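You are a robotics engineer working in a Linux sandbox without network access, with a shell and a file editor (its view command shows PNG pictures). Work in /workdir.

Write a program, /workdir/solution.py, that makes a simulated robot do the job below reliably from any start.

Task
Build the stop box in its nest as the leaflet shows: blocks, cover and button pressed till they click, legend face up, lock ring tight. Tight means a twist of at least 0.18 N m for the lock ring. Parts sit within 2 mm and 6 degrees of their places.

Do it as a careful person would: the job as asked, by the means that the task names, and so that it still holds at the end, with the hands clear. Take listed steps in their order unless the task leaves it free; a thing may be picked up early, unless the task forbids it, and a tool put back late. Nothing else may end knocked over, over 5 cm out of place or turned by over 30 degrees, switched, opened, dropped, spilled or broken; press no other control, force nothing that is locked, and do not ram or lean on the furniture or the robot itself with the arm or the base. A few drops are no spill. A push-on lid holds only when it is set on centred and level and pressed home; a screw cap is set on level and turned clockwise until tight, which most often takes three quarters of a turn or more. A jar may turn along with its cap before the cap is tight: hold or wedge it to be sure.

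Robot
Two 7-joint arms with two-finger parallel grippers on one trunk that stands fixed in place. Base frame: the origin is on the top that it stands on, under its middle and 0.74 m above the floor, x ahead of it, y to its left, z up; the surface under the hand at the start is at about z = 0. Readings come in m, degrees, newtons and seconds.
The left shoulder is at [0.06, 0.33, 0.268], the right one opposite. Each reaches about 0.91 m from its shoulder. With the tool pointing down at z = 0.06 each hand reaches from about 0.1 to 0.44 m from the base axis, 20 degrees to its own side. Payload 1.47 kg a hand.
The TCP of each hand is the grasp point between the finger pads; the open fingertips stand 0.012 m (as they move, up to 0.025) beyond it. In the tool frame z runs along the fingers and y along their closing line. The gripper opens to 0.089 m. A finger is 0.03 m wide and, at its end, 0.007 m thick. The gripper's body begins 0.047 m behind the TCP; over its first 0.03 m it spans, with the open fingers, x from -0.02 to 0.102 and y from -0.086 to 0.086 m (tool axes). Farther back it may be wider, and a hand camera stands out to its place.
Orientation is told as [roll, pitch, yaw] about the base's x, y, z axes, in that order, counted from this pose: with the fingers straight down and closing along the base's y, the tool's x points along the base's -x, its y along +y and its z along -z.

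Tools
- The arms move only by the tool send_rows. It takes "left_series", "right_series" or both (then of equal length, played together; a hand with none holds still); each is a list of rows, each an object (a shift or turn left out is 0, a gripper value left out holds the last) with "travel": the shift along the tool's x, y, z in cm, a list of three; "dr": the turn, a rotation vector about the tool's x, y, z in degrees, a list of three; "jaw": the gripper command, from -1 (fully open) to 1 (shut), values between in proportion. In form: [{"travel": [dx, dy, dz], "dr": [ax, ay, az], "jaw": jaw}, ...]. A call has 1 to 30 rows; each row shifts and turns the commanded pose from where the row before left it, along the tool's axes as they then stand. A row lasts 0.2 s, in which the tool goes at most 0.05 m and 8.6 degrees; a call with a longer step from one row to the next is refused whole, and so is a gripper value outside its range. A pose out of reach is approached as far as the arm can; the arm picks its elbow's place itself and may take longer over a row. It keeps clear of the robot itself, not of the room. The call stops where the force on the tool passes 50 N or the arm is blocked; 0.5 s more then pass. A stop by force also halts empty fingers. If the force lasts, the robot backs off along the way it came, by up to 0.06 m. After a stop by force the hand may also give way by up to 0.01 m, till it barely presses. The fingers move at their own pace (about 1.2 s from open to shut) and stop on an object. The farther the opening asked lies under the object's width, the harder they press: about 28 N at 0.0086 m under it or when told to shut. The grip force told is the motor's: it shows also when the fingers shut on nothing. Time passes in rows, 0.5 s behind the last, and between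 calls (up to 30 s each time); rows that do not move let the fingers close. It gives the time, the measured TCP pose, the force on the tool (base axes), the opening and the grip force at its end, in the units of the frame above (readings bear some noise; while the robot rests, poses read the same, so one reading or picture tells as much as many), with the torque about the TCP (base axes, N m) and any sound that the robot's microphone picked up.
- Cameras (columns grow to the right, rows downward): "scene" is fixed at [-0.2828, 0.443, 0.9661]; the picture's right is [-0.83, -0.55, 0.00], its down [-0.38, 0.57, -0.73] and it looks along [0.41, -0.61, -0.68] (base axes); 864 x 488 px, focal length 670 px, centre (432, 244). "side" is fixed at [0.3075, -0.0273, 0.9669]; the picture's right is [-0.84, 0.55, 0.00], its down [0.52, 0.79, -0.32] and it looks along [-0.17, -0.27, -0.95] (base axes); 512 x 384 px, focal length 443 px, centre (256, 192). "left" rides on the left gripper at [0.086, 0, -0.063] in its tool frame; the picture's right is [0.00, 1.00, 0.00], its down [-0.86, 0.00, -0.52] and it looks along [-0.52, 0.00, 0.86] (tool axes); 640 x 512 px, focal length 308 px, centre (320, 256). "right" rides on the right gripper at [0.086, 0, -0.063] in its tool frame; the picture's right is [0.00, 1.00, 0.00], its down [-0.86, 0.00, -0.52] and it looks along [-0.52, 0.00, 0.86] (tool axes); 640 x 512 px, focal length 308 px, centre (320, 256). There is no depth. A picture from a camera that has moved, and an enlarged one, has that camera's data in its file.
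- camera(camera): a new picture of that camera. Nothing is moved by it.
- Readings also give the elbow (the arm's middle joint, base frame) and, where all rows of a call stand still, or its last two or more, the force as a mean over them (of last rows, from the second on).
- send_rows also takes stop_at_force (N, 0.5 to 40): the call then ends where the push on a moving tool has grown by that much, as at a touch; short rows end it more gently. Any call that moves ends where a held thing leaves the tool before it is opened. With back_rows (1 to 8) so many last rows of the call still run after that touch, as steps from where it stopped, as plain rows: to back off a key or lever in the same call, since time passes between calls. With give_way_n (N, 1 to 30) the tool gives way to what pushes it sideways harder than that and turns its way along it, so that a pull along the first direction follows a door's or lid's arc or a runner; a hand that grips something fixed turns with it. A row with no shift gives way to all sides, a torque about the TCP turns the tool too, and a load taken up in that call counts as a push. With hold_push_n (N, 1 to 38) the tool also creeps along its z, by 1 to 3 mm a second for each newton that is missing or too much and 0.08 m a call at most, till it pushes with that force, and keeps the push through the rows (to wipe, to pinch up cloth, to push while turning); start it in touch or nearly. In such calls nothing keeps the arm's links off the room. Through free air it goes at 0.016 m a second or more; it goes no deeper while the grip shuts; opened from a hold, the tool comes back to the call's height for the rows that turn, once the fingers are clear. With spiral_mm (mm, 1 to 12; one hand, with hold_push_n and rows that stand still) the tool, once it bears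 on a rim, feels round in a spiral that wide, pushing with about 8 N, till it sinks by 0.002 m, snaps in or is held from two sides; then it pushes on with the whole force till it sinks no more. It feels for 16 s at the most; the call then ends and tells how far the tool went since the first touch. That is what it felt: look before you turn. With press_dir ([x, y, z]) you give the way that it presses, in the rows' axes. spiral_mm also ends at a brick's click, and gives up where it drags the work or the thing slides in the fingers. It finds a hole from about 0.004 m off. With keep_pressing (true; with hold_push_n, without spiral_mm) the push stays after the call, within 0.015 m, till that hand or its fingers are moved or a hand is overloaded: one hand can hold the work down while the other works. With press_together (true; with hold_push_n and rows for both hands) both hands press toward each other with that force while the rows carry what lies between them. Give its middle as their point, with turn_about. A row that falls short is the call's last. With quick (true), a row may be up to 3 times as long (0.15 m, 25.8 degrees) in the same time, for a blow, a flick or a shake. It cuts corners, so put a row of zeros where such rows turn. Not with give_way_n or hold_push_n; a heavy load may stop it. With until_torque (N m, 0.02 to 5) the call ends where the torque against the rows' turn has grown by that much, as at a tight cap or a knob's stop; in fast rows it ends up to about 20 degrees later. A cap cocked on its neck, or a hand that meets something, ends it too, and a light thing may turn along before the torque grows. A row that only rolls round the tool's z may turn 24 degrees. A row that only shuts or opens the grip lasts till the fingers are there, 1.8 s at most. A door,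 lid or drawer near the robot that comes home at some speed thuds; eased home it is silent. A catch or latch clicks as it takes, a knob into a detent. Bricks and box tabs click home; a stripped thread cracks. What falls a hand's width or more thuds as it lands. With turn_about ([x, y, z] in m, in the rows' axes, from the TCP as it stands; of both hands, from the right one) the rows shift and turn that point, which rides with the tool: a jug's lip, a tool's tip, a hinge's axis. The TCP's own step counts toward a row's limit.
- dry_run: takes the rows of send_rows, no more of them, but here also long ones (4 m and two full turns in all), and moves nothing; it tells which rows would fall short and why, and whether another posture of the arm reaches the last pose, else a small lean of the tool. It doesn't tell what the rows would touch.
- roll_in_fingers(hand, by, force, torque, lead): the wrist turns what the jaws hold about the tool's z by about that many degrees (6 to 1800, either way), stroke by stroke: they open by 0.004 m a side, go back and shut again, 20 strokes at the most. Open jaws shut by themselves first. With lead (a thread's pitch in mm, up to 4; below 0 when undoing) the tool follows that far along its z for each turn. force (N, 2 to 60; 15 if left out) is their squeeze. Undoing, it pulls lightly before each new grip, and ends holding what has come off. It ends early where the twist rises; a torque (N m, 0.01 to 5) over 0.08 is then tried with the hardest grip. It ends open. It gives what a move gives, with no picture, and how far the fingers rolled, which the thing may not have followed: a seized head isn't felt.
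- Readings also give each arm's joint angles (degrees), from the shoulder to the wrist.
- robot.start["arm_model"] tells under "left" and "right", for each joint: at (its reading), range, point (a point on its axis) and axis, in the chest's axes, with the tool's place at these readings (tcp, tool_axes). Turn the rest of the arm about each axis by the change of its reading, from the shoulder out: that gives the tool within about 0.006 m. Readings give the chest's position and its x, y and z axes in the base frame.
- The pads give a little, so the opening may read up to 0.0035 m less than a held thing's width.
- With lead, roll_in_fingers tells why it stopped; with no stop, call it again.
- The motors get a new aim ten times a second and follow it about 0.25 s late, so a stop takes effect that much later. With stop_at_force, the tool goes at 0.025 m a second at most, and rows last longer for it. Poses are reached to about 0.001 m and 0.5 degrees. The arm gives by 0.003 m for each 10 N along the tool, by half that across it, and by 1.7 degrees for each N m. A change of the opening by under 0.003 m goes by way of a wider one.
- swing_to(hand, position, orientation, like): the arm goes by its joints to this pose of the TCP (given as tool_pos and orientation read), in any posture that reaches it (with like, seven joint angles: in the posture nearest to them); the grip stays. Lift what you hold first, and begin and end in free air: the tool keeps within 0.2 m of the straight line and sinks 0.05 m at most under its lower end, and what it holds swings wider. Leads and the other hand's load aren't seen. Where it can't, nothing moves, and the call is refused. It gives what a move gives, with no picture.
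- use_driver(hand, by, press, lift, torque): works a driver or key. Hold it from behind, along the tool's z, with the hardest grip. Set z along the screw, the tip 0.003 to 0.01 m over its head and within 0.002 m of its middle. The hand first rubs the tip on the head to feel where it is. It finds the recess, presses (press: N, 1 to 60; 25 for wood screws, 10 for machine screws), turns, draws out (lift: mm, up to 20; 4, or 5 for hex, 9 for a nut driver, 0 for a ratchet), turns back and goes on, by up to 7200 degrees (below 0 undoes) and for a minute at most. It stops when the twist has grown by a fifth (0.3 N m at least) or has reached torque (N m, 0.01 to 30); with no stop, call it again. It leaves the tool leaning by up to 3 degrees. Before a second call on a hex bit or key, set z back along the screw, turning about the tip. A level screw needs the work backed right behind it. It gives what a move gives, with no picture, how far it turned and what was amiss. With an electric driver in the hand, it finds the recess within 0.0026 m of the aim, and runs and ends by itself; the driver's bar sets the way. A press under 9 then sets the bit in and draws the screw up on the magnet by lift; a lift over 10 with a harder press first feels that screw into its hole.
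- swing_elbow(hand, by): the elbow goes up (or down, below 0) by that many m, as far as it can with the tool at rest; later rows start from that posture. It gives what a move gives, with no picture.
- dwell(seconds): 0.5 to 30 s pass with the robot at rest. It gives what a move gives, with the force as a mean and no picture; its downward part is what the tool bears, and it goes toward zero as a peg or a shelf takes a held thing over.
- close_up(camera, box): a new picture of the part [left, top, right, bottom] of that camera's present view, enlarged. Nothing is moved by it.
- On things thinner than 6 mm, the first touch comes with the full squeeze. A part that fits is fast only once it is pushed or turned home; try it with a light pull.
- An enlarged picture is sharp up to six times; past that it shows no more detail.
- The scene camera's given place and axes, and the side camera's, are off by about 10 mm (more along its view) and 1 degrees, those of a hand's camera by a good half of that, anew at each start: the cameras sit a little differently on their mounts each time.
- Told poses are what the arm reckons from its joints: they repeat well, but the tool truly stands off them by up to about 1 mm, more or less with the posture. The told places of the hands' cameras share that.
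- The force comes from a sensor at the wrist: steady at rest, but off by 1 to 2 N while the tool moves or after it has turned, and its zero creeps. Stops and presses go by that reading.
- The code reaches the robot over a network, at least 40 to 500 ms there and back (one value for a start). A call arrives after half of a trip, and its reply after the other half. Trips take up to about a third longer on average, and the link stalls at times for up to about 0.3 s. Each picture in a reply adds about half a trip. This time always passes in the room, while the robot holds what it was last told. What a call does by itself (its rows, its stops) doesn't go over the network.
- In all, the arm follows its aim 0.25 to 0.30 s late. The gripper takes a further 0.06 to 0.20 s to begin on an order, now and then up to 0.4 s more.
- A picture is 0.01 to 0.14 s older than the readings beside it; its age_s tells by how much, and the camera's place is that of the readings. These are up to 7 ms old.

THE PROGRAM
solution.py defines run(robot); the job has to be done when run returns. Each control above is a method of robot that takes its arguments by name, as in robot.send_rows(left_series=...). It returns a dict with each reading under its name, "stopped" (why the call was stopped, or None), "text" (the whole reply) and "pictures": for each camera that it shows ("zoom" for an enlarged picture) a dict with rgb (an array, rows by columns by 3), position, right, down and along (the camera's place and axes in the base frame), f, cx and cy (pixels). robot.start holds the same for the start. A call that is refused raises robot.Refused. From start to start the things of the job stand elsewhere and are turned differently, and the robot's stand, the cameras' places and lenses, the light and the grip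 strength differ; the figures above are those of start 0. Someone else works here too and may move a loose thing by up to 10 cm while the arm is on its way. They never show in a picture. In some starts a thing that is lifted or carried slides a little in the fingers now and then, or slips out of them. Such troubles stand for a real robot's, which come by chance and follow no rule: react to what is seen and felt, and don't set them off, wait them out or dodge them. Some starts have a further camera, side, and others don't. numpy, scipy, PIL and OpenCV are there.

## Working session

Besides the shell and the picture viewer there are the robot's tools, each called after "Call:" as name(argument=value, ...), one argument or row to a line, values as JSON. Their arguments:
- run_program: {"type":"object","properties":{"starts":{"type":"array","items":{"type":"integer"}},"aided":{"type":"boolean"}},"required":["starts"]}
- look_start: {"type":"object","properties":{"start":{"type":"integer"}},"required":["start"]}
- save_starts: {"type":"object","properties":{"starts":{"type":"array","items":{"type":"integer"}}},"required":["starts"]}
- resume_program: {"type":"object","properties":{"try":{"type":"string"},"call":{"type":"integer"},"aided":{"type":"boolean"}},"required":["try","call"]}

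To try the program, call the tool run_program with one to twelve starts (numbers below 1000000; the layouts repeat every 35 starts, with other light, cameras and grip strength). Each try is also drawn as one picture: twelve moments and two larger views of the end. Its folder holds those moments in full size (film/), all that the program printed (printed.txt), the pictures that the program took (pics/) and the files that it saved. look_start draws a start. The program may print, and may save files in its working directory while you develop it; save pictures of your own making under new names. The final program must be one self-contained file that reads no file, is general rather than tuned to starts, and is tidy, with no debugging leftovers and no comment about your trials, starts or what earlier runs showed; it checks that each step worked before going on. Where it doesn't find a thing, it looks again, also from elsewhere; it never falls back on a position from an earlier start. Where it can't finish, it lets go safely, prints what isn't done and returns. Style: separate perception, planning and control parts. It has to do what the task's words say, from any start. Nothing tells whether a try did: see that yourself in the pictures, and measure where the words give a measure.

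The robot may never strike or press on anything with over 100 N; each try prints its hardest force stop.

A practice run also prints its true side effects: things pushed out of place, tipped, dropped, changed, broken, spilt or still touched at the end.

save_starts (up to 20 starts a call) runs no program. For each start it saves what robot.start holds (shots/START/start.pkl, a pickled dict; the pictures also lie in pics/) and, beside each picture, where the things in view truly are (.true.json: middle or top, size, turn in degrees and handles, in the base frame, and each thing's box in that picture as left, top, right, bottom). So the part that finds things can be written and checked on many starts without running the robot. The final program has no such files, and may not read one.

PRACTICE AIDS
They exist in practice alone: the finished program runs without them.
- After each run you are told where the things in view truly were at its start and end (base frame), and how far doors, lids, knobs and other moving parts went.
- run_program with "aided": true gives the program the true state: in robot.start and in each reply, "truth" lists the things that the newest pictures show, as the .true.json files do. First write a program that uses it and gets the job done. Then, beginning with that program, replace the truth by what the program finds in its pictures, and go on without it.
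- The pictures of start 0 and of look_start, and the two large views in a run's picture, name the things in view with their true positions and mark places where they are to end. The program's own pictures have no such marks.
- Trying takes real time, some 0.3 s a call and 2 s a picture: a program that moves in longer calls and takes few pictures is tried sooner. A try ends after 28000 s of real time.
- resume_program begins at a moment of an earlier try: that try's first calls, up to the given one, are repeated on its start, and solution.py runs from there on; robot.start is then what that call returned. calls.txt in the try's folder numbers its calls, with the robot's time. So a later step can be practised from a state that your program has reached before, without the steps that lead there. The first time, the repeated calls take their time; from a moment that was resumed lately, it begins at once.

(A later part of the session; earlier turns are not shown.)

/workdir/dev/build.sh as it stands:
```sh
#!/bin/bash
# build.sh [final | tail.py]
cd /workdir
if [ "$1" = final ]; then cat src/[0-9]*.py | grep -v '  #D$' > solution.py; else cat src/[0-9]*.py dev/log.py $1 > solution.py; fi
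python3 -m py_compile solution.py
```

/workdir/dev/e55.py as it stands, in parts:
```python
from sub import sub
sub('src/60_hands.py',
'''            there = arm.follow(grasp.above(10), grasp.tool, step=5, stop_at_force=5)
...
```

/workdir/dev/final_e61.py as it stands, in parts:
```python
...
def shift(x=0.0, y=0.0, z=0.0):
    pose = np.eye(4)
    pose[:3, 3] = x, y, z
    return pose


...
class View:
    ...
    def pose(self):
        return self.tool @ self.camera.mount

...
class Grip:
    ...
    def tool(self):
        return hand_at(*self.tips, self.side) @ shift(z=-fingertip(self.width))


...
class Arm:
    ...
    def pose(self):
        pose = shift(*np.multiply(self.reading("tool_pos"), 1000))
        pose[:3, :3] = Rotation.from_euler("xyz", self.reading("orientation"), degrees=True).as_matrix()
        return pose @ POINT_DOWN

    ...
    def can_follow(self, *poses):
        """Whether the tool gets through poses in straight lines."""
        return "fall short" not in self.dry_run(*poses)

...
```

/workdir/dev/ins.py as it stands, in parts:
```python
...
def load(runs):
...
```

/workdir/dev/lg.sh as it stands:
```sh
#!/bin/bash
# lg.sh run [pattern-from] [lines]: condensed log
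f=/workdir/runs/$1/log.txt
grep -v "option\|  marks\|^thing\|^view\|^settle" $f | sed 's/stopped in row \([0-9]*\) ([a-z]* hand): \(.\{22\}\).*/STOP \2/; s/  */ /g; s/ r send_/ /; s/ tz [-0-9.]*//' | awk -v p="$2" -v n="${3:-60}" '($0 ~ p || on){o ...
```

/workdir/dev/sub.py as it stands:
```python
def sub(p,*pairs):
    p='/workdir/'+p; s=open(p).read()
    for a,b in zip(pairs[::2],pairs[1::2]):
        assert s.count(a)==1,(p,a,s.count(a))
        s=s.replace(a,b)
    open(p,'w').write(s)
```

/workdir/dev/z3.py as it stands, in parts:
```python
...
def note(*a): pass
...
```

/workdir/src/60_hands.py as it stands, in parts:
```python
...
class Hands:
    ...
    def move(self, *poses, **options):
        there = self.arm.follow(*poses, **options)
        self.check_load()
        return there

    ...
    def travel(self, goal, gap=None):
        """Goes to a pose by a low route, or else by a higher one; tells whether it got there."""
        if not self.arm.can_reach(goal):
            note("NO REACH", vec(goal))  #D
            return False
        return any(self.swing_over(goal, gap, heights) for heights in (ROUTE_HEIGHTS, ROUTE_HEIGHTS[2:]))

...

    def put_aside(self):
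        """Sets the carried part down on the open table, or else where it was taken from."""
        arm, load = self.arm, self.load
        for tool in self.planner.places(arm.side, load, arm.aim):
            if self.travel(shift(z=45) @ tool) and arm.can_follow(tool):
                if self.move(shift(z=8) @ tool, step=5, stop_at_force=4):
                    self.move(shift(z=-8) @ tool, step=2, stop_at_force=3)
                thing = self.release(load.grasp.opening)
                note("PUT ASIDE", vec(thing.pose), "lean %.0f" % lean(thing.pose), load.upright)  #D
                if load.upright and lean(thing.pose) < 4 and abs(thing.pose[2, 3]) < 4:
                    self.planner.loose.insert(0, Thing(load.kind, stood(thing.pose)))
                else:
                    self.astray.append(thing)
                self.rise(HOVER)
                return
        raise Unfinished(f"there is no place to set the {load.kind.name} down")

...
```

Call:
run_program(
  starts=[247,248,249,250,251,252,253,254,255,256,257,258],
)

```text
start 247: the program ran to its end; ended at 662 s after 436 calls; force stops 0; side effects: none; picture: runs/069_start247/film.png
truly, at the start (base frame, m): cable gland middle [0.334, -0.232, 0.01], turned 176.0 degrees; legend plate middle [0.358, -0.06, 0.018], turned -90.0 degrees; stop box cover middle [0.197, -0.491, 0.031], turned 127.0 degrees; lock ring middle [0.301, -0.574, 0.005], turned -81.0 degrees; mushroom button middle [0.489, -0.424, 0.014], turned -3.0 degrees; red contact block middle [0.473, -0.076, 0.022], turned 5.0 degrees; green contact block middle [0.322, -0.166, 0.022], turned 168.0 degrees; red contact block middle [0.461, -0.244, 0.022], turned -67.0 degrees; worn brake disc middle [0.283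, 0.09, 0.008], turned -80.0 degrees; joint cover middle [0.323, 0.225, 0.083], turned -90.0 degrees; safety goggles middle [0.518, -0.88, 0.257], turned -80.0 degrees; stop box base middle [0.333, -0.365, 0.021], turned -90.0 degrees; leaflet middle [0.629, -0.338, 0.133], turned -88.0 degrees; leaflet middle [0.622, 0.295, 0.133], turned -90.0 degrees
truly, at the end (base frame, m): cable gland middle [0.332, -0.41, 0.025], turned -91.0 degrees; legend plate middle [0.333, -0.365, 0.064], turned -91.0 degrees; stop box cover middle [0.333, -0.365, 0.06], turned 179.0 degrees; lock ring middle [0.333, -0.365, 0.07], turned -164.0 degrees; mushroom button middle [0.333, -0.365, 0.093], turned -107.0 degrees; red contact block middle [0.333, -0.349, 0.032], turned -91.0 degrees; green contact block middle [0.333, -0.365, 0.032], turned 89.0 degrees; red contact block middle [0.333, -0.381, 0.032], turned 89.0 degrees; stop box base middle [0.333, -0.365, 0.021], turned -91.0 degrees; leaflet middle [0.629, -0.338, 0.133], turned -88.0 degrees; joint cover middle [0.323, 0.225, 0.083], turned -90.0 degrees

start 248: the program ran to its end; ended at 587 s after 435 calls; force stops 0; side effects: none; picture: runs/069_start248/film.png
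truly, at the start (base frame, m): cable gland middle [0.406, 0.225, 0.01], turned -121.0 degrees; legend plate middle [0.308, 0.19, 0.018], turned -90.0 degrees; stop box cover middle [0.288, -0.302, 0.031], turned -66.0 degrees; lock ring middle [0.315, -0.003, 0.005], turned -58.0 degrees; mushroom button middle [0.154, -0.127, 0.014], turned 129.0 degrees; red contact block middle [0.416, -0.138, 0.022], turned -142.0 degrees; green contact block middle [0.19, 0.045, 0.022], turned 174.0 degrees; red contact block middle [0.252, 0.154, 0.022], turned -20.0 degrees; leaflet middle [0.559, -0.116, 0.133], turned -91.0 degrees; stop box base middle [0.283, -0.115, 0.021], turned -90.0 degrees; worn brake disc middle [0.233, 0.34, 0.008], turned -80.0 degrees; joint cover middle [0.273, 0.475, 0.083], turned -90.0 degrees
truly, at the end (base frame, m): cable gland middle [0.283, -0.16, 0.025], turned -91.0 degrees; legend plate middle [0.283, -0.115, 0.064], turned -91.0 degrees; stop box cover middle [0.283, -0.115, 0.06], turned -91.0 degrees; lock ring middle [0.283, -0.115, 0.07], turned -66.0 degrees; mushroom button middle [0.283, -0.115, 0.093], turned 114.0 degrees; red contact block middle [0.283, -0.099, 0.032], turned -91.0 degrees; green contact block middle [0.283, -0.115, 0.032], turned 89.0 degrees; red contact block middle [0.283, -0.131, 0.032], turned 89.0 degrees; stop box base middle [0.283, -0.115, 0.021], turned -91.0 degrees; joint cover middle [0.273, 0.475, 0.083], turned -90.0 degrees; leaflet middle [0.559, -0.116, 0.133], turned -91.0 degrees; leaflet middle [0.572, 0.545, 0.133], turned -90.0 degrees; worn brake disc middle [0.233, 0.34, 0.008], turned -80.0 degrees
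truly, parts that move: top tool cabinet drawer slides from 0 (shut) to 375 (open) mm: 0 at the start, 0 to 0 on the way, 0 at the end

start 249: the program ran to its end; ended at 772 s after 622 calls; force stops 0; side effects: none; picture: runs/069_start249/film.png
truly, at the start (base frame, m): cable gland middle [0.466, -0.318, 0.01], turned -82.0 degrees; legend plate middle [0.358, -0.06, 0.018], turned -90.0 degrees; stop box cover middle [0.37, -0.502, 0.031], turned 132.0 degrees; lock ring middle [0.33, -0.254, 0.005], turned 11.0 degrees; mushroom button middle [0.267, -0.263, 0.014], turned -57.0 degrees; red contact block middle [0.212, -0.321, 0.022], turned -15.0 degrees; green contact block middle [0.418, -0.182, 0.022], turned -152.0 degrees; red contact block middle [0.224, -0.199, 0.022], turned 113.0 degrees; stop box base middle [0.333, -0.365, 0.021], turned -90.0 degrees; joint cover middle [0.323, 0.225, 0.083], turned -90.0 degrees; leaflet middle [0.619, -0.276, 0.133], turned -94.0 degrees; worn brake disc middle [0.283, 0.09, 0.008], turned -80.0 degrees; leaflet middle [0.622, 0.295, 0.133], turned -90.0 degrees; safety goggles middle [0.518, -0.88, 0.257], turned -80.0 degrees
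truly, at the end (base frame, m): cable gland middle [0.333, -0.41, 0.025], turned -91.0 degrees; legend plate middle [0.333, -0.365, 0.064], turned -91.0 degrees; stop box cover middle [0.333, -0.365, 0.06], turned 179.0 degrees; lock ring middle [0.333, -0.365, 0.07], turned 2.0 degrees; mushroom button middle [0.333, -0.365, 0.093], turned -132.0 degrees; red contact block middle [0.333, -0.349, 0.032], turned -91.0 degrees; green contact block middle [0.333, -0.365, 0.032], turned -91.0 degrees; red contact block middle [0.333, -0.381, 0.032], turned -91.0 degrees; stop box base middle [0.333, -0.365, 0.021], turned -91.0 degrees; leaflet middle [0.619, -0.276, 0.133], turned -94.0 degrees; joint cover middle [0.323, 0.225, 0.083], turned -90.0 degrees

start 250: the program ran to its end; ended at 548 s after 484 calls; force stops 0; side effects: none; picture: runs/069_start250/film.png
truly, at the start (base frame, m): cable gland middle [0.149, -0.158, 0.01], turned 84.0 degrees; legend plate middle [0.258, -0.06, 0.018], turned -90.0 degrees; stop box cover middle [0.287, -0.208, 0.031], turned 162.0 degrees; lock ring middle [0.362, -0.427, 0.005], turned -18.0 degrees; mushroom button middle [0.194, -0.246, 0.014], turned 24.0 degrees; red contact block middle [0.261, -0.485, 0.022], turned 172.0 degrees; green contact block middle [0.23, 0.016, 0.022], turned -24.0 degrees; red contact block middle [0.324, -0.117, 0.022], turned 179.0 degrees; leaflet middle [0.529, -0.33, 0.133], turned -91.0 degrees; joint cover middle [0.223, 0.225, 0.083], turned -90.0 degrees; stop box base middle [0.233, -0.365, 0.021], turned -90.0 degrees; worn brake disc middle [0.183, 0.09, 0.008], turned -80.0 degrees; safety goggles middle [0.418, -0.88, 0.257], turned -80.0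 degrees; leaflet middle [0.522, 0.295, 0.133], turned -90.0 degrees
truly, at the end (base frame, m): cable gland middle [0.233, -0.41, 0.025], turned -91.0 degrees; legend plate middle [0.233, -0.365, 0.064], turned -91.0 degrees; stop box cover middle [0.233, -0.365, 0.06], turned 89.0 degrees; lock ring middle [0.233, -0.365, 0.07], turned 109.0 degrees; mushroom button middle [0.233, -0.365, 0.093], turned -5.0 degrees; red contact block middle [0.233, -0.381, 0.032], turned 89.0 degrees; green contact block middle [0.233, -0.365, 0.032], turned 89.0 degrees; red contact block middle [0.233, -0.349, 0.032], turned 89.0 degrees; stop box base middle [0.233, -0.365, 0.021], turned -91.0 degrees; leaflet middle [0.529, -0.33, 0.133], turned -91.0 degrees; joint cover middle [0.223, 0.225, 0.083], turned -90.0 degrees; leaflet middle [0.522, 0.295, 0.133], turned -90.0 degrees
Trying again: the fingers did not get hold of the button.

start 251: the program ran to its end; ended at 531 s after 460 calls; force stops 0; side effects: none; picture: runs/069_start251/film.png
truly, at the start (base frame, m): cable gland middle [0.3, -0.476, 0.01], turned -141.0 degrees; legend plate middle [0.358, -0.06, 0.018], turned -90.0 degrees; stop box cover middle [0.416, -0.531, 0.031], turned 177.0 degrees; lock ring middle [0.443, -0.367, 0.005], turned 49.0 degrees; mushroom button middle [0.203, -0.612, 0.014], turned 114.0 degrees; red contact block middle [0.413, -0.2, 0.022], turned 102.0 degrees; green contact block middle [0.187, -0.25, 0.022], turned 130.0 degrees; red contact block middle [0.255, -0.28, 0.022], turned -97.0 degrees; stop box base middle [0.333, -0.365, 0.021], turned -90.0 degrees; joint cover middle [0.323, 0.225, 0.083], turned -90.0 degrees; worn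 brake disc middle [0.283, 0.09, 0.008], turned -80.0 degrees; leaflet middle [0.625, -0.328, 0.133], turned -91.0 degrees; leaflet middle [0.622, 0.295, 0.133], turned -90.0 degrees
truly, at the end (base frame, m): cable gland middle [0.333, -0.41, 0.025], turned -91.0 degrees; legend plate middle [0.333, -0.365, 0.064], turned -91.0 degrees; stop box cover middle [0.333, -0.365, 0.06], turned 89.0 degrees; lock ring middle [0.333, -0.365, 0.07], turned 159.0 degrees; mushroom button middle [0.333, -0.365, 0.093], turned 52.0 degrees; red contact block middle [0.333, -0.349, 0.032], turned -91.0 degrees; green contact block middle [0.333, -0.365, 0.032], turned 89.0 degrees; red contact block middle [0.333, -0.381, 0.032], turned 89.0 degrees; stop box base middle [0.333, -0.365, 0.021], turned -91.0 degrees; leaflet middle [0.625, -0.328, 0.133], turned -91.0 degrees; joint cover middle [0.323, 0.225, 0.083], turned -90.0 degrees

start 252: the program ran to its end; ended at 712 s after 480 calls; force stops 0; side effects: none; picture: runs/069_start252/film.png
truly, at the start (base frame, m): cable gland middle [0.342, -0.201, 0.01], turned -56.0 degrees; legend plate middle [0.358, -0.06, 0.018], turned -90.0 degrees; stop box cover middle [0.382, -0.562, 0.031], turned 6.0 degrees; lock ring middle [0.414, -0.201, 0.005], turned 173.0 degrees; mushroom button middle [0.231, -0.373, 0.014], turned -145.0 degrees; red contact block middle [0.136, -0.143, 0.022], turned 18.0 degrees; green contact block middle [0.435, -0.306, 0.022], turned -14.0 degrees; red contact block middle [0.325, -0.274, 0.022], turned -52.0 degrees; leaflet middle [0.628, -0.337, 0.133], turned -89.0 degrees; stop box base middle [0.333, -0.365, 0.021], turned -90.0 degrees; worn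 brake disc middle [0.283, 0.09, 0.008], turned -80.0 degrees; joint cover middle [0.323, 0.225, 0.083], turned -90.0 degrees; leaflet middle [0.622, 0.295, 0.133], turned -90.0 degrees
truly, at the end (base frame, m): cable gland middle [0.332, -0.41, 0.025], turned -91.0 degrees; legend plate middle [0.333, -0.365, 0.064], turned -91.0 degrees; stop box cover middle [0.333, -0.365, 0.06], turned -90.0 degrees; lock ring middle [0.333, -0.365, 0.07], turned 105.0 degrees; mushroom button middle [0.333, -0.365, 0.093], turned -41.0 degrees; red contact block middle [0.333, -0.349, 0.032], turned -91.0 degrees; green contact block middle [0.333, -0.365, 0.032], turned 90.0 degrees; red contact block middle [0.333, -0.381, 0.032], turned 89.0 degrees; stop box base middle [0.333, -0.365, 0.021], turned -91.0 degrees; leaflet middle [0.628, -0.337, 0.133], turned -89.0 degrees; joint cover middle [0.323, 0.225, 0.083], turned -90.0 degrees

start 253: the program ran to its end; ended at 536 s after 455 calls; force stops 0; side effects: none; picture: runs/069_start253/film.png
truly, at the start (base frame, m): cable gland middle [0.197, -0.444, 0.01], turned -163.0 degrees; legend plate middle [0.358, -0.06, 0.018], turned -90.0 degrees; stop box cover middle [0.293, -0.553, 0.031], turned 98.0 degrees; lock ring middle [0.491, -0.159, 0.005], turned 77.0 degrees; mushroom button middle [0.399, -0.472, 0.014], turned 45.0 degrees; red contact block middle [0.199, -0.244, 0.022], turned 113.0 degrees; green contact block middle [0.27, -0.212, 0.022], turned 106.0 degrees; red contact block middle [0.465, -0.237, 0.022], turned -68.0 degrees; joint cover middle [0.323, 0.225, 0.083], turned -90.0 degrees; stop box base middle [0.333, -0.365, 0.021], turned -90.0 degrees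; worn brake disc middle [0.283, 0.09, 0.008], turned -80.0 degrees; leaflet middle [0.634, -0.4, 0.133], turned -90.0 degrees; safety goggles middle [0.518, -0.88, 0.257], turned -80.0 degrees; leaflet middle [0.622, 0.295, 0.133], turned -90.0 degrees
truly, at the end (base frame, m): cable gland middle [0.333, -0.41, 0.025], turned -91.0 degrees; legend plate middle [0.333, -0.365, 0.064], turned -91.0 degrees; stop box cover middle [0.333, -0.365, 0.06], turned 89.0 degrees; lock ring middle [0.333, -0.365, 0.07], turned -37.0 degrees; mushroom button middle [0.333, -0.365, 0.093], turned 75.0 degrees; red contact block middle [0.333, -0.381, 0.032], turned 90.0 degrees; green contact block middle [0.333, -0.365, 0.032], turned -90.0 degrees; red contact block middle [0.333, -0.349, 0.032], turned 89.0 degrees; stop box base middle [0.333, -0.365, 0.021], turned -91.0 degrees; leaflet middle [0.634, -0.4, 0.133], turned -90.0 degrees; joint cover middle [0.323, 0.225, 0.083], turned -90.0 degrees

start 254: the program ran to its end; ended at 624 s after 538 calls; force stops 0; side effects: none; picture: runs/069_start254/film.png
truly, at the start (base frame, m): cable gland middle [0.442, -0.08, 0.01], turned 76.0 degrees; legend plate middle [0.358, -0.06, 0.018], turned -90.0 degrees; stop box cover middle [0.45, -0.286, 0.031], turned -155.0 degrees; lock ring middle [0.224, -0.451, 0.005], turned -79.0 degrees; mushroom button middle [0.281, -0.191, 0.014], turned -26.0 degrees; red contact block middle [0.314, -0.292, 0.022], turned 145.0 degrees; green contact block middle [0.438, -0.174, 0.022], turned -172.0 degrees; red contact block middle [0.157, 0.002, 0.022], turned 58.0 degrees; stop box base middle [0.333, -0.365, 0.021], turned -90.0 degrees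; worn brake disc middle [0.283, 0.09, 0.008], turned -80.0 degrees; leaflet middle [0.626, -0.357, 0.133], turned -87.0 degrees; leaflet middle [0.622, 0.295, 0.133], turned -90.0 degrees
truly, at the end (base frame, m): cable gland middle [0.333, -0.41, 0.025], turned -91.0 degrees; legend plate middle [0.333, -0.365, 0.064], turned -91.0 degrees; stop box cover middle [0.333, -0.365, 0.06], turned -1.0 degrees; lock ring middle [0.333, -0.365, 0.07], turned -57.0 degrees; mushroom button middle [0.333, -0.365, 0.093], turned -39.0 degrees; red contact block middle [0.333, -0.381, 0.032], turned -91.0 degrees; green contact block middle [0.333, -0.365, 0.032], turned -90.0 degrees; red contact block middle [0.333, -0.349, 0.032], turned -91.0 degrees; stop box base middle [0.333, -0.365, 0.021], turned -91.0 degrees; leaflet middle [0.626, -0.357, 0.133], turned -87.0 degrees; joint cover middle [0.323, 0.225, 0.083], turned -90.0 degrees
Trying again: the red block slipped out of the fingers.
Trying again: the red block slipped out of the fingers.
Trying again: the fingers did not get hold of the button.

start 255: the program ran to its end; ended at 510 s after 450 calls; force stops 0; side effects: none; picture: runs/069_start255/film.png
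truly, at the start (base frame, m): cable gland middle [0.395, -0.113, 0.01], turned -129.0 degrees; legend plate middle [0.308, 0.19, 0.018], turned -90.0 degrees; stop box cover middle [0.289, -0.247, 0.031], turned -128.0 degrees; lock ring middle [0.297, -0.001, 0.005], turned 176.0 degrees; mushroom button middle [0.137, -0.207, 0.014], turned 74.0 degrees; red contact block middle [0.137, -0.096, 0.022], turned -23.0 degrees; green contact block middle [0.416, -0.178, 0.022], turned 110.0 degrees; red contact block middle [0.179, 0.087, 0.022], turned 163.0 degrees; safety goggles middle [0.468, -0.63, 0.257], turned -80.0 degrees; leaflet middle [0.577, -0.056, 0.133], turned -91.0 degrees; stop box base middle [0.283, -0.115, 0.021], turned -90.0 degrees; top tool cabinet drawer middle [0.366, -0.78, 0.123], slid to 0.0 (shut 0.0, open 0.375)
truly, at the end (base frame, m): cable gland middle [0.283, -0.16, 0.025], turned -91.0 degrees; legend plate middle [0.283, -0.115, 0.064], turned -91.0 degrees; stop box cover middle [0.283, -0.115, 0.06], turned 179.0 degrees; lock ring middle [0.283, -0.115, 0.07], turned 152.0 degrees; mushroom button middle [0.283, -0.115, 0.093], turned 57.0 degrees; red contact block middle [0.283, -0.131, 0.032], turned -91.0 degrees; green contact block middle [0.283, -0.115, 0.032], turned -91.0 degrees; red contact block middle [0.283, -0.099, 0.032], turned 89.0 degrees; stop box base middle [0.283, -0.115, 0.021], turned -91.0 degrees; joint cover middle [0.273, 0.475, 0.083], turned -90.0 degrees; leaflet middle [0.577, -0.056, 0.133], turned -91.0 degrees; leaflet middle [0.572, 0.545, 0.133], turned -90.0 degrees; worn brake disc middle [0.233, 0.34, 0.008], turned -80.0 degrees
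truly, parts that move: top tool cabinet drawer slides from 0 (shut) to 375 (open) mm: 0 at the start, 0 to 0 on the way, 0 at the end

start 256: the program ran to its end; ended at 596 s after 475 calls; force stops 0; side effects: none; picture: runs/069_start256/film.png
truly, at the start (base frame, m): cable gland middle [0.278, -0.118, 0.01], turned -114.0 degrees; legend plate middle [0.358, -0.06, 0.018], turned -90.0 degrees; stop box cover middle [0.359, -0.233, 0.031], turned -4.0 degrees; lock ring middle [0.435, -0.208, 0.005], turned 72.0 degrees; mushroom button middle [0.442, -0.31, 0.014], turned 18.0 degrees; red contact block middle [0.236, -0.253, 0.022], turned 140.0 degrees; green contact block middle [0.193, -0.485, 0.022], turned -104.0 degrees; red contact block middle [0.164, -0.34, 0.022], turned 5.0 degrees; stop box base middle [0.333, -0.365, 0.021], turned -90.0 degrees; worn brake disc middle [0.283, 0.09, 0.008], turned -80.0 degrees; joint cover middle [0.323, 0.225, 0.083], turned -90.0 degrees; leaflet middle [0.61, -0.322, 0.133], turned -92.0 degrees; leaflet middle [0.622, 0.295, 0.133], turned -90.0 degrees
truly, at the end (base frame, m): cable gland middle [0.333, -0.41, 0.025], turned -91.0 degrees; legend plate middle [0.333, -0.365, 0.064], turned -91.0 degrees; stop box cover middle [0.333, -0.365, 0.06], turned -1.0 degrees; lock ring middle [0.333, -0.365, 0.07], turned -85.0 degrees; mushroom button middle [0.333, -0.365, 0.093], turned -147.0 degrees; red contact block middle [0.333, -0.381, 0.032], turned 89.0 degrees; green contact block middle [0.333, -0.365, 0.032], turned -91.0 degrees; red contact block middle [0.333, -0.349, 0.032], turned 90.0 degrees; stop box base middle [0.333, -0.365, 0.021], turned -91.0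 degrees; leaflet middle [0.61, -0.322, 0.133], turned -92.0 degrees; joint cover middle [0.323, 0.225, 0.083], turned -90.0 degrees

start 257: the program ran to its end; ended at 664 s after 523 calls; force stops 0; side effects: none; picture: runs/069_start257/film.png
truly, at the start (base frame, m): cable gland middle [0.36, -0.203, 0.01], turned -150.0 degrees; legend plate middle [0.358, -0.06, 0.018], turned -90.0 degrees; stop box cover middle [0.234, -0.465, 0.031], turned 171.0 degrees; lock ring middle [0.128, -0.477, 0.005], turned -71.0 degrees; mushroom button middle [0.422, -0.552, 0.014], turned -167.0 degrees; red contact block middle [0.217, -0.388, 0.022], turned -161.0 degrees; green contact block middle [0.457, -0.335, 0.022], turned 81.0 degrees; red contact block middle [0.24, -0.186, 0.022], turned -2.0 degrees; worn brake disc middle [0.283, 0.09, 0.008], turned -80.0 degrees; joint cover middle [0.323, 0.225, 0.083], turned -90.0 degrees; leaflet middle [0.631, -0.334, 0.133], turned -91.0 degrees; leaflet middle [0.622, 0.295, 0.133], turned -90.0 degrees; stop box base middle [0.333, -0.365, 0.021], turned -90.0 degrees
truly, at the end (base frame, m): cable gland middle [0.333, -0.41, 0.025], turned -91.0 degrees; legend plate middle [0.333, -0.365, 0.064], turned -91.0 degrees; stop box cover middle [0.333, -0.365, 0.06], turned 179.0 degrees; lock ring middle [0.333, -0.365, 0.07], turned 13.0 degrees; mushroom button middle [0.333, -0.365, 0.093], turned -138.0 degrees; red contact block middle [0.333, -0.349, 0.032], turned -91.0 degrees; green contact block middle [0.333, -0.365, 0.032], turned 89.0 degrees; red contact block middle [0.333, -0.381, 0.032], turned -91.0 degrees; stop box base middle [0.333, -0.365, 0.021], turned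 -91.0 degrees; leaflet middle [0.631, -0.334, 0.133], turned -91.0 degrees; joint cover middle [0.323, 0.225, 0.083], turned -90.0 degrees
Trying again: the gland slipped out of the fingers.

start 258: the program ran to its end; ended at 687 s after 469 calls; force stops 0; side effects: none; picture: runs/069_start258/film.png
truly, at the start (base frame, m): cable gland middle [0.415, -0.449, 0.01], turned 143.0 degrees; legend plate middle [0.358, -0.06, 0.018], turned -90.0 degrees; stop box cover middle [0.216, -0.34, 0.031], turned 14.0 degrees; lock ring middle [0.322, -0.581, 0.005], turned -43.0 degrees; mushroom button middle [0.194, -0.578, 0.014], turned -103.0 degrees; red contact block middle [0.171, -0.247, 0.022], turned -128.0 degrees; green contact block middle [0.401, -0.164, 0.022], turned 54.0 degrees; red contact block middle [0.369, -0.257, 0.022], turned 50.0 degrees; joint cover middle [0.323, 0.225, 0.083], turned -90.0 degrees; worn brake disc middle [0.283, 0.09, 0.008], turned -80.0 degrees; leaflet middle [0.601, -0.32, 0.133], turned -87.0 degrees; leaflet middle [0.622, 0.295, 0.133], turned -90.0 degrees
truly, at the end (base frame, m): cable gland middle [0.333, -0.41, 0.025], turned -91.0 degrees; legend plate middle [0.333, -0.365, 0.064], turned -91.0 degrees; stop box cover middle [0.333, -0.365, 0.06], turned -1.0 degrees; lock ring middle [0.333, -0.365, 0.07], turned -126.0 degrees; mushroom button middle [0.333, -0.365, 0.093], turned -178.0 degrees; green contact block middle [0.333, -0.365, 0.032], turned -91.0 degrees; red contact block middle [0.333, -0.381, 0.032], turned -91.0 degrees; stop box base middle [0.333, -0.365, 0.021], turned -91.0 degrees; leaflet middle [0.601, -0.32, 0.133], turned -87.0 degrees; joint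 cover middle [0.323, 0.225, 0.083], turned -90.0 degrees
```

```bash
cd /workdir; cat > dev/sumup.sh <<'EOF'
#!/bin/bash
for d in /workdir/runs/$1*; do f=$d/log.txt; echo $(basename $d) snaps $(grep -o "heard:.*" $f | grep -o snap | wc -l) pops $(grep -o "heard:.*" $f | grep -o pop | wc -l) other $(grep -o "heard: [a-z, ]*" $f | grep -v "snap\|pop" | sed 's/ stopped.*//; s/heard: //' | sort | uniq -c | tr -s ' \n' ' ') "| presses" $(grep -A200 "^STEP button" $f | grep -c "^press") "| aside" $(grep -c "^PUT ASIDE" $f) "|" $(grep "^tighten" $f) $(grep -c Traceback $f); done
EOF
chmod +x dev/sumup.sh; dev/sumup.sh 069; dev/lg.sh 069_start250 "^STEP button" 34; grep -h "^GRASP\|^PUT\|^STEP\|MISHAP\|ASKEW" runs/069_start249/log.txt | cut -c1-150
```

```text
069_start247 snaps 5 pops 0 other | presses 1 | aside 1 | tighten 0.0 0.27 0.0 0
069_start248 snaps 5 pops 0 other | presses 1 | aside 1 | tighten 0.0 0.3 0.0 0
069_start249 snaps 5 pops 0 other | presses 1 | aside 5 | tighten 0.0 0.29 0.0 0
069_start250 snaps 5 pops 0 other | presses 1 | aside 1 | tighten 0.0 0.3 0.0 0
069_start251 snaps 5 pops 0 other | presses 1 | aside 2 | tighten 0.01 0.28 0.0 0
069_start252 snaps 5 pops 0 other | presses 1 | aside 1 | tighten 0.0 0.26 0.0 0
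069_start253 snaps 5 pops 0 other | presses 1 | aside 2 | tighten 0.01 0.28 -0.01 0
069_start254 snaps 5 pops 0 other | presses 1 | aside 0 | tighten -0.02 0.24 0.0 0
069_start255 snaps 5 pops 0 other | presses 1 | aside 2 | tighten -0.01 0.28 0.01 0
069_start256 snaps 5 pops 0 other | presses 1 | aside 2 | tighten -0.01 0.25 0.01 0
069_start257 snaps 5 pops 0 other | presses 1 | aside 2 | tighten 0.0 0.26 0.01 0
069_start258 snaps 5 pops 0 other | presses 1 | aside 2 | tighten 0.0 0.28 0.01 0
STEP button
GRASP button right [ 194.07 -246.02 0. 0. ] lean 0 tool [ 197.29 -244.17 30.87 30. ] tilt 15 39.6 55.6 False cost 5
 479.0  1 [ 233.1 -365.2 150.1 -22.1] F [0.1 0.1 0. ] gap 43.6 0.1 J [-75 -31 174 38]
 480.2  1 [ 233.2 -365.1 150. -22.1] F [0.2 0.1 0.1] gap 55.6 0.1 J [-75 -31 174 38]
 481.7 r swing 0 [ 213.1 -234.6 150.2 30. ] F [ 0. 0.1 -0.1] gap 55.6 0.1 J [-43 0 164 2]
 483.1  3 [ 212.8 -235.1 85.9 29.8] F [ 0.1 0.3 -0.5] gap 55.6 0.1 J [-34 0 171 1]
fit button [-0.39 -0.08 0. -0. 0. 0. ] 0.97
 485.7 r dwell 0 [ 213. -235.2 85.9 29.8] F [-0.2 0. -0.3] gap 55.6 0.1 J [-34 0 171 1]
 486.5  1 [ 212.2 -235.4 85.6 29.8] F [-0.3 0.2 -0.4] gap 55.6 0.1 J [-34 0 171 2]
 489.7  13 [ 196. -244.5 30.8 29.8] F [-0.1 0.2 0. ] gap 55.6 0.0 J [-25 0 177 1]
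 490.9  1 [ 196. -244.5 30.8 29.8] F [-0.1 0.1 -0.1] gap 29.6 0.0 J [-25 0 177 1]
 492.1  1 [ 195.9 -244.5 30.8 29.8] F [-0.2 0.2 -0.1] gap 55.6 0.1 J [-25 0 177 1]
 493.5  4 [ 211.4 -235. 85.4 29.8] F [-0.5 0.1 -0.3] gap 55.6 0.0 J [-34 0 171 1]
MISHAP the fingers did not get hold of the button
LEAD button [ 192.68 -246.1 15. ]
 495.3  3 [ 211.3 -235.6 150.2 29.8] F [-0.2 0.3 0.1] gap 55.6 0.0 J [-44 0 164 1]
 496.5  1 [ 211.4 -235.6 150.2 29.8] F [-0.1 0.2 -0.1] gap 88.8 0.0 J [-44 0 164 1]
 497.9 r swing 0 [ 278.1 -173.5 150.2 29.8] F [-0.2 -0.3 -0.1] gap 88.8 0.0 J [-21 0 150 4]
 501.2 r swing 0 [ 192.5 -246.1 164.7 -90.2] F [-0.9 0.6 0.4] gap 88.8 0.0 J [-76 -9 175 131]
 503.1 r swing 0 [ 256.3 -182.1 164.7 -90.1] F [-0.7 0.9 0.1] gap 88.8 0.0 J [-44 2 164 126]
 506.1 r swing 0 [ 192.3 -245.7 164.6 30. ] F [-0.1 -0.1 0.3] gap 88.8 0.1 J [-76 -8 175 11]
 508.0 r swing 0 [ 192.2 -148.6 223.2 89.9] F [-1.8 0.2 0.1] gap 88.8 0.1 J [-30 2 144 -23]
locate button 1.83 flat 1.86 [ 258.55 -252.35 13.97] lean 1.0 0.0
GRASP button right [ 258.54 -252.35 -0. -170.47] lean 0 tool [ 258.54 -252.35 32.87 9.53] tilt 0 39.6 54.6 True cost -16
 512.2  1 [ 192.2 -148.7 223.1 89.9] F [-1.6 0.1 0.1] gap 54.8 0.1 J [-30 2 144 -23]
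 513.7 r swing 0 [ 258.2 -252.7 149.9 9.6] F [ 0.1 -0.2 0.4] gap 54.8 0.1 J [-53 -6 170 16]
 515.0  3 [ 258.6 -252.6 88.2 9.6] F [0.2 0. 0.5] gap 54.8 0.0 J [-43 -6 177 16]
fit button [ 0.14 0.15 0. 0. -0. -0. ] 0.99
 517.1 r dwell 0 [ 258.5 -252.6 88.3 9.6] F [ 0.2 -0.1 0.4] gap 54.8 0.1 J [-43 -6 177 16]
 518.0  1 [ 257.2 -252.7 87.9 9.6] F [ 0.1 -0.3 0.3] gap 54.8 0.1 J [-44 -6 177 16]
 521.1  13 [ 257.8 -252.6 32.5 9.6] F [ 0.1 -0.1 -0.2] gap 54.8 0.1 J [-26 -7 180 16]
 522.8  1 [ 257.8 -252.6 32.6 9.6] F [-0.1 -0.1 0.3] gap 39.2 22.7 J [-26 -7 180 16]
 524.0  3 [ 257.5 -252.4 37.6 9.6] F [ 0.1 0.1 -0.3] gap 39.2 23.7 J [-28 -7 180 16]
 525.4  4 [ 257.6 -252.6 87.9 9.6] F [0.1 0. 0.1] gap 39.2 23.2 J [-44 -6 177 16]
STEP red block
GRASP red block right [ 211.96 -319.9     0.    165.  ] lean 0 tool [ 209.77 -319.31   38.58  -15.  ] tilt 15 34 50 False cost 5
PUT ASIDE [ 223.95 -527.66    0.2   160.  ] lean 0 True
GRASP red block right [ 223.95 -527.66    0.    160.  ] lean 0 tool [ 230.53 -530.05   54.36  -20.  ] tilt 0 34 49 True cost -16
ASKEW red block 0.1 [-0.06 -0.28 17.21]
STEP green block
GRASP green block right [ 418.2  -181.28    0.     30.  ] lean 0 tool [ 418.2  -181.28   29.88  -60.  ] tilt 0 12 28 False cost 1
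PUT ASIDE [ 400.07 -175.86   -0.1   129.9 ] lean 0 True
GRASP green block right [ 400.07 -175.86    0.    129.9 ] lean 0 tool [ 404.56 -181.23   54.36  -50.1 ] tilt 0 34 49 True cost -15
ASKEW green block 0.2 [-0.05 -0.31 16.67]
STEP red block
GRASP red block right [ 222.81 -198.29    0.    114.  ] lean 0 tool [ 219.96 -191.89   54.36  114.  ] tilt 0 34 49 True cost -15
ASKEW red block 0.3 [-0.07 -0.26 16.84]
STEP gland
GRASP gland right [ 465.2  -306.13    0.    -84.  ] lean 0 tool [ 455.2  -319.45   29.74    6.  ] tilt 30 33.8 49.8 False cost 26
PUT ASIDE [ 395.89 -164.75   38.16  -69.8 ] lean 0 True
GRASP gland right [ 423.47 -250.97   20.7    79.44] lean 180 tool [ 423.97 -248.31   27.38 -100.56] tilt 15 26 42 False cost 70
PUT ASIDE [ 238.74 -135.1    29.75   99.29] lean 93 False
GRASP gland right [ 238.67 -133.97   29.2   159.33] lean 90 tool [ 242.55 -155.36   44.86  -79.72] tilt 15 26 42 False cost 15
PUT ASIDE [ 237.57 -130.72    5.22  -80.08] lean 3 False
GRASP gland right [ 237.11 -129.63    0.    -79.73] lean 0 tool [ 238.63 -137.99   34.3   100.27] tilt 0 26.2 41.2 True cost -14
ASKEW gland 0.3 [-0.08 -0.24 17.74]
STEP cover
GRASP cover right [ 370.31 -501.28    0.     42.  ] lean 0 tool [ 370.31 -501.28   31.89  -48.  ] tilt 0 68 83 True cost -16
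ASKEW cover 0.7 [-0.29 -0.33 11.94]
STEP legend
GRASP legend right [358.89 -59.4   16.   -89.92] lean 0 tool [358.89 -59.4   34.65   0.08] tilt 0 58 73 True cost -3
ASKEW legend 0.3 [-0.17 -0.24 13.64]
STEP ring
GRASP ring right [ 330.26 -253.11    0.      0.  ] lean 0 tool [ 330.26 -253.11   26.44   -0.  ] tilt 0 32.8 47.8 True cost -15
ASKEW ring 0.2 [-0.01 -0.27 17.48]
STEP button
GRASP button right [ 267.12 -262.66   -0.      0.  ] lean 0 tool [ 267.12 -262.66   32.87   75.  ] tilt 0 39.6 54.6 True cost -15
ASKEW button 0.4 [-0.19 -0.36 16.05]
```

```bash
cd /workdir; dev/lg.sh 069_start249 "^STEP gland" 32; grep -h "^PUT ASIDE" runs/06[189]*/log.txt runs/05[0-9]*/log.txt | awk '{gsub(/[][]/," "); if ($NF=="True" && ($5>3 || $5<-3)) print}' | head -20; grep -h "^PUT ASIDE" runs/06[189]*/log.txt runs/05[0-9]*/log.txt | wc -l
```

```text
STEP gland
GRASP gland right [ 465.2 -306.13 0. -84. ] lean 0 tool [ 455.2 -319.45 29.74 6. ] tilt 30 33.8 49.8 False cost 26
 240.1  2 [ 332.7 -387.3 151.1 -90.3] F [0. 0.2 0. ] gap 43.9 0.0 J [-34 3 160 77]
 241.2  1 [ 332.9 -387.4 151. -90.3] F [ 0. -0.1 -0.1] gap 50.1 0.0 J [-34 3 160 77]
 243.7 r swing 0 [ 420.5 -323.2 150.2 5.9] F [-0.6 -0.4 0.5] gap 50.1 0.2 J [-30 -8 172 -4]
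 245.2  3 [ 420.5 -323. 84.6 5.8] F [-0.4 0.2 0. ] gap 50.1 0.1 J [-11 -18 174 -5]
fit gland [ 0.06 -0.48 0. 0. 0. -1.52] 0.9
 249.7 r dwell 0 [ 420.4 -323.1 84.8 5.8] F [-0.6 -0.3 0. ] gap 50.1 0.0 J [-11 -18 174 -5]
 250.6  1 [ 421.1 -323.9 84.5 7.7] F [-0.9 -0.1 -0.3] gap 50.1 0.0 J [-11 -25 173 -5]
 254.2  15 [ 455.3 -318.7 29.7 7.6] F [ 0.3 -0.1 0.2] gap 50.1 0.1 J [ 16 -41 162 23]
 255.7  1 [ 455.3 -318.7 29.8 7.6] F [ 0.3 -0.2 0.3] gap 33.5 24.4 J [ 16 -41 163 23]
 257.0  3 [ 455.4 -318.6 34.5 7.6] F [-0.1 0.2 -0.5] gap 33.5 24.0 J [ 14 -41 163 23]
 258.7  5 [ 420.5 -323.8 84.8 7.6] F [0. 0. 0.1] gap 33.5 24.4 J [-12 -27 174 -13]
 260.2  3 [ 420.6 -323.7 150.6 7.6] F [-0.2 -0.1 0. ] gap 33.5 23.7 J [-30 -6 172 -13]
 261.8 r swing 0 [ 389.2 -179.7 150.1 20.1] F [-0.1 -0.5 -0.3] gap 33.5 24.5 J [-29 -5 171 20]
 263.5  4 [ 389.7 -179.4 75.4 20.2] F [ 0.1 -0.2 -0.4] gap 33.5 24.2 J [ -9 38 173 18]
 265.2  8 [ 389.5 -180. 68. 20.3] F [-0.1 0. -0.4] gap 33.5 24.0 J [ -7 47 173 12] STOP the arm was blocked (a
 266.5  1 [ 389.6 -180. 67.9 20.3] F [-0.2 -0.2 -0.2] gap 49.7 0.1 J [ -7 47 173 12]
PUT ASIDE [ 395.89 -164.75 38.16 -69.8 ] lean 0 True
 268.0  4 [ 388.9 -180. 123.2 20.3] F [ 0.1 -0.1 0.3] gap 49.7 0.0 J [-22 -4 172 28]
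LEAD gland [ 400.1 -176.21 15. ]
 269.6  2 [ 389.4 -180. 149.9 20.3] F [-0.6 0.1 0.4] gap 49.7 0.1 J [-29 -9 170 25]
 271.1  1 [ 389.6 -179.9 150. 20.2] F [-0.5 0.1 0.3] gap 88.4 0.1 J [-29 -9 170 25]
 273.9 r swing 0 [ 400.9 -163.8 150. -90.1] F [0.6 0.2 0.3] gap 88.8 0.1 J [ -8 4 139 125]
 275.2  2 [ 400.3 -164.1 104.8 -90.1] F [0.7 0.3 0.3] gap 88.8 0.0 J [ -3 4 142 126]
 276.8  2 [ 399.6 -163.9 150.4 -90. ] F [0.4 0.2 0.5] gap 88.4 0.0 J [ -9 4 139 124]
 280.3 r swing 0 [ 388.8 -182.4 149.7 30. ] F [ 0.1 0.1 -0.4] gap 88.4 0.0 J [-20 0 153 -7]
 281.5  2 [ 389.1 -182.5 104.7 29.9] F [0.5 0.3 0.9] gap 88.8 0.0 J [-13 0 156 -7]
 283.1  2 [ 389.6 -182.8 150.3 29.9] F [0.3 0.3 0.4] gap 88.4 0.0 J [-20 0 153 -7]
 286.5 r swing 0 [ 411.1 -182.5 150.2 149.9] F [1.3 0.4 0.1] gap 88.4 0.0 J [ -7 -2 138 -134]
 287.8  2 [ 410.8 -182.7 104.4 149.8] F [0.9 0. 0.4] gap 88.8 0.0 J [ -2 -2 141 -136]
locate gland 1.13 flat 1.06 [ 422.82 -243.86 13.87] lean 88.8 90.0
PUT ASIDE   395.89 -164.75   38.16  -69.8   lean 0 True
PUT ASIDE  224.1  -79.23   3.41 149.95  lean 0 True
PUT ASIDE   356.19 -164.72    3.04 -109.91  lean 0 True
PUT ASIDE   223.82 -528.71    7.01  -50.07  lean 0 True
214
```

```bash
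cd /workdir; grep -h -o "stopped in.*" runs/0[4-6]*/log.txt | sed 's/row [0-9]*//; s/(left hand)/(right hand)/' | cut -c1-120 | sort | uniq -c | sort -rn | head; grep -c "arm was blocked" runs/0[4-6]*/log.txt | grep -v ":0"; grep -h "blocked" runs/069_start249/calls.txt | head -2 | cut -c1-600;  grep -B3 "^PUT ASIDE .* 7.01" runs/0[56]*/log.txt | cut -c1-260
```

```text
    925 stopped in  (right hand): the force on the tool changed by as much as was asked; the commanded pose now l
    734 stopped in  (right hand): the force on the tool changed by as much as was asked; the commanded pose now 
    190 stopped in  (right hand): the torque grew by the amount asked; the commanded pose is now the measured one
     11 stopped in  (right hand): the held thing left the tool; the commanded pose is now the measured one
      5 stopped in  (right hand): the force on the tool changed by as much as was asked; the commanded pose now li
      2 stopped in  (right hand): the arm was blocked (arm near the robot's body); the commanded pose is now the 
      1 stopped in  (right hand): the torque grew by the amount asked; the commanded pose is now the measured on
runs/047_start179/log.txt:1
runs/069_start249/log.txt:1
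runs/057_start211/log.txt-    487.9 r send_ 4 [ 240.  -515.3   70.  -140. ] F [ 0.7  0.3 -1. ] tz -0.01 gap 67.8 24.5 J [ -2   0 155 154]
runs/057_start211/log.txt-    490.6 r send_ 8 [ 239.3 -515.8   37.7 -140. ] F [ 0.2 -0.1 -0.5] tz -0.03 gap 67.8 25.0 J [  5  -1 154 159] stopped in row 8 (right hand): the force on the tool changed by as much as was asked; the commanded pose now l
runs/057_start211/log.txt-    491.9 r send_ 1 [ 239.3 -515.7   37.8 -140. ] F [-0.1  0.1  0. ] tz 0.01 gap 84.5 0.1 J [  5  -1 154 159]
runs/057_start211/log.txt:PUT ASIDE [ 223.82 -528.71    7.01  -50.07] lean 0 True
```

```bash
cd /workdir; grep -B6 -A5 "arm was blocked" runs/047_start179/log.txt | cut -c1-200; cd dev; cat > e62.py <<'EOF'
from sub import sub
sub('src/60_hands.py',
'''    def put_aside(self):
''',
'''    def touch_down(self, tool):
        """Lowers the carried part till it touches; tells whether it did so at about that pose of the tool."""
        start = self.arm.aim
        self.move(shift(z=8) @ tool, step=5, stop_at_force=4)
        self.move(shift(z=-8) @ tool, step=2, stop_at_force=3)
        if self.arm.pose[2, 3] < tool[2, 3] + (8 if self.load.upright else 25):
            return True
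        note("NO TOUCH DOWN", self.arm.pose[2, 3] - tool[2, 3])  #D
        self.move(start, step=15)
        return False

    def put_aside(self):
''',
'''            if self.travel(shift(z=45) @ tool) and arm.can_follow(tool):
                if self.move(shift(z=8) @ tool, step=5, stop_at_force=4):
                    self.move(shift(z=-8) @ tool, step=2, stop_at_force=3)
''',
'''            if self.travel(shift(z=45) @ tool) and arm.can_follow(tool) and self.touch_down(tool):
''')
EOF
PYTHONPATH=.:$PYTHONPATH python3 e62.py; ./build.sh; grep -h "^PUT ASIDE" ../runs/0[4-6]*/log.txt | awk '{gsub(/[][]/," "); print $NF, int($5/4)*4}' | sort | uniq -c | head -40
```

```text
    295.9 r send_ 1 [ 455.6 -319.6   29.7    8. ] F [-0.6  0.1  0.5] tz 0.0 gap 33.6 24.1 J [ 17 -44 162  26]
    297.0 r send_ 2 [ 455.7 -319.9   34.7    8. ] F [ 0.7  0.  -0.1] tz 0.01 gap 33.6 23.9 J [ 16 -44 162  26]
    298.7 r send_ 5 [ 420.6 -324.9   84.2    7.6] F [ 0.2  0.1 -0.2] tz -0.03 gap 33.6 0.0 J [-12 -28 173 -14]
    300.3 r send_ 3 [ 420.8 -324.3  150.6    7.6] F [ 0.5  0.2 -0.5] tz -0.01 gap 33.6 24.1 J [-30  -5 172 -14]
    302.0 r swing 0 [ 389.4 -180.   150.1   20.1] F [ 0.4 -0.2 -0.4] tz 0.03 gap 33.6 24.6 J [-29  -5 171  19]
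    303.8 r send_ 4 [ 389.6 -180.2   74.6   20.1] F [ 0.3 -0.1 -0.2] tz 0.0 gap 33.6 24.2 J [ -9  38 173  16]
    305.6 r send_ 8 [ 390.  -179.9   65.7   20.2] F [-0.1  0.  -0.1] tz -0.02 gap 33.6 23.9 J [ -6  49 173   8] stopped in row 4 (right hand): the arm was blocked (arm near the robot's body); the comm
    306.9 r send_ 1 [ 390.1 -179.8   65.7   20.2] F [-0.1  0.1  0.3] tz -0.02 gap 49.6 0.1 J [ -6  49 173   8]
PUT ASIDE [ 396.37 -164.67   35.96  -69.9 ] lean 0 True
    308.4 r send_ 4 [ 389.6 -179.7  120.7   20.2] F [-0.1  0.1 -0.5] tz -0.03 gap 49.6 0.2 J [-21  -2 172  27]
LEAD gland [ 400.57 -176.15   15.  ]
    310.1 r send_ 2 [ 389.6 -180.   149.7   20.2] F [ 0.3  0.1 -0.2] tz -0.01 gap 49.6 0.2 J [-29  -8 171  24]
     81 False 0
     14 False 12
     15 False 16
     17 False 20
      1 False 24
      4 False 28
      2 False 32
     18 False 4
      8 False 8
    164 True 0
      1 True 32
      1 True 36
      3 True 4
      1 True 8
```

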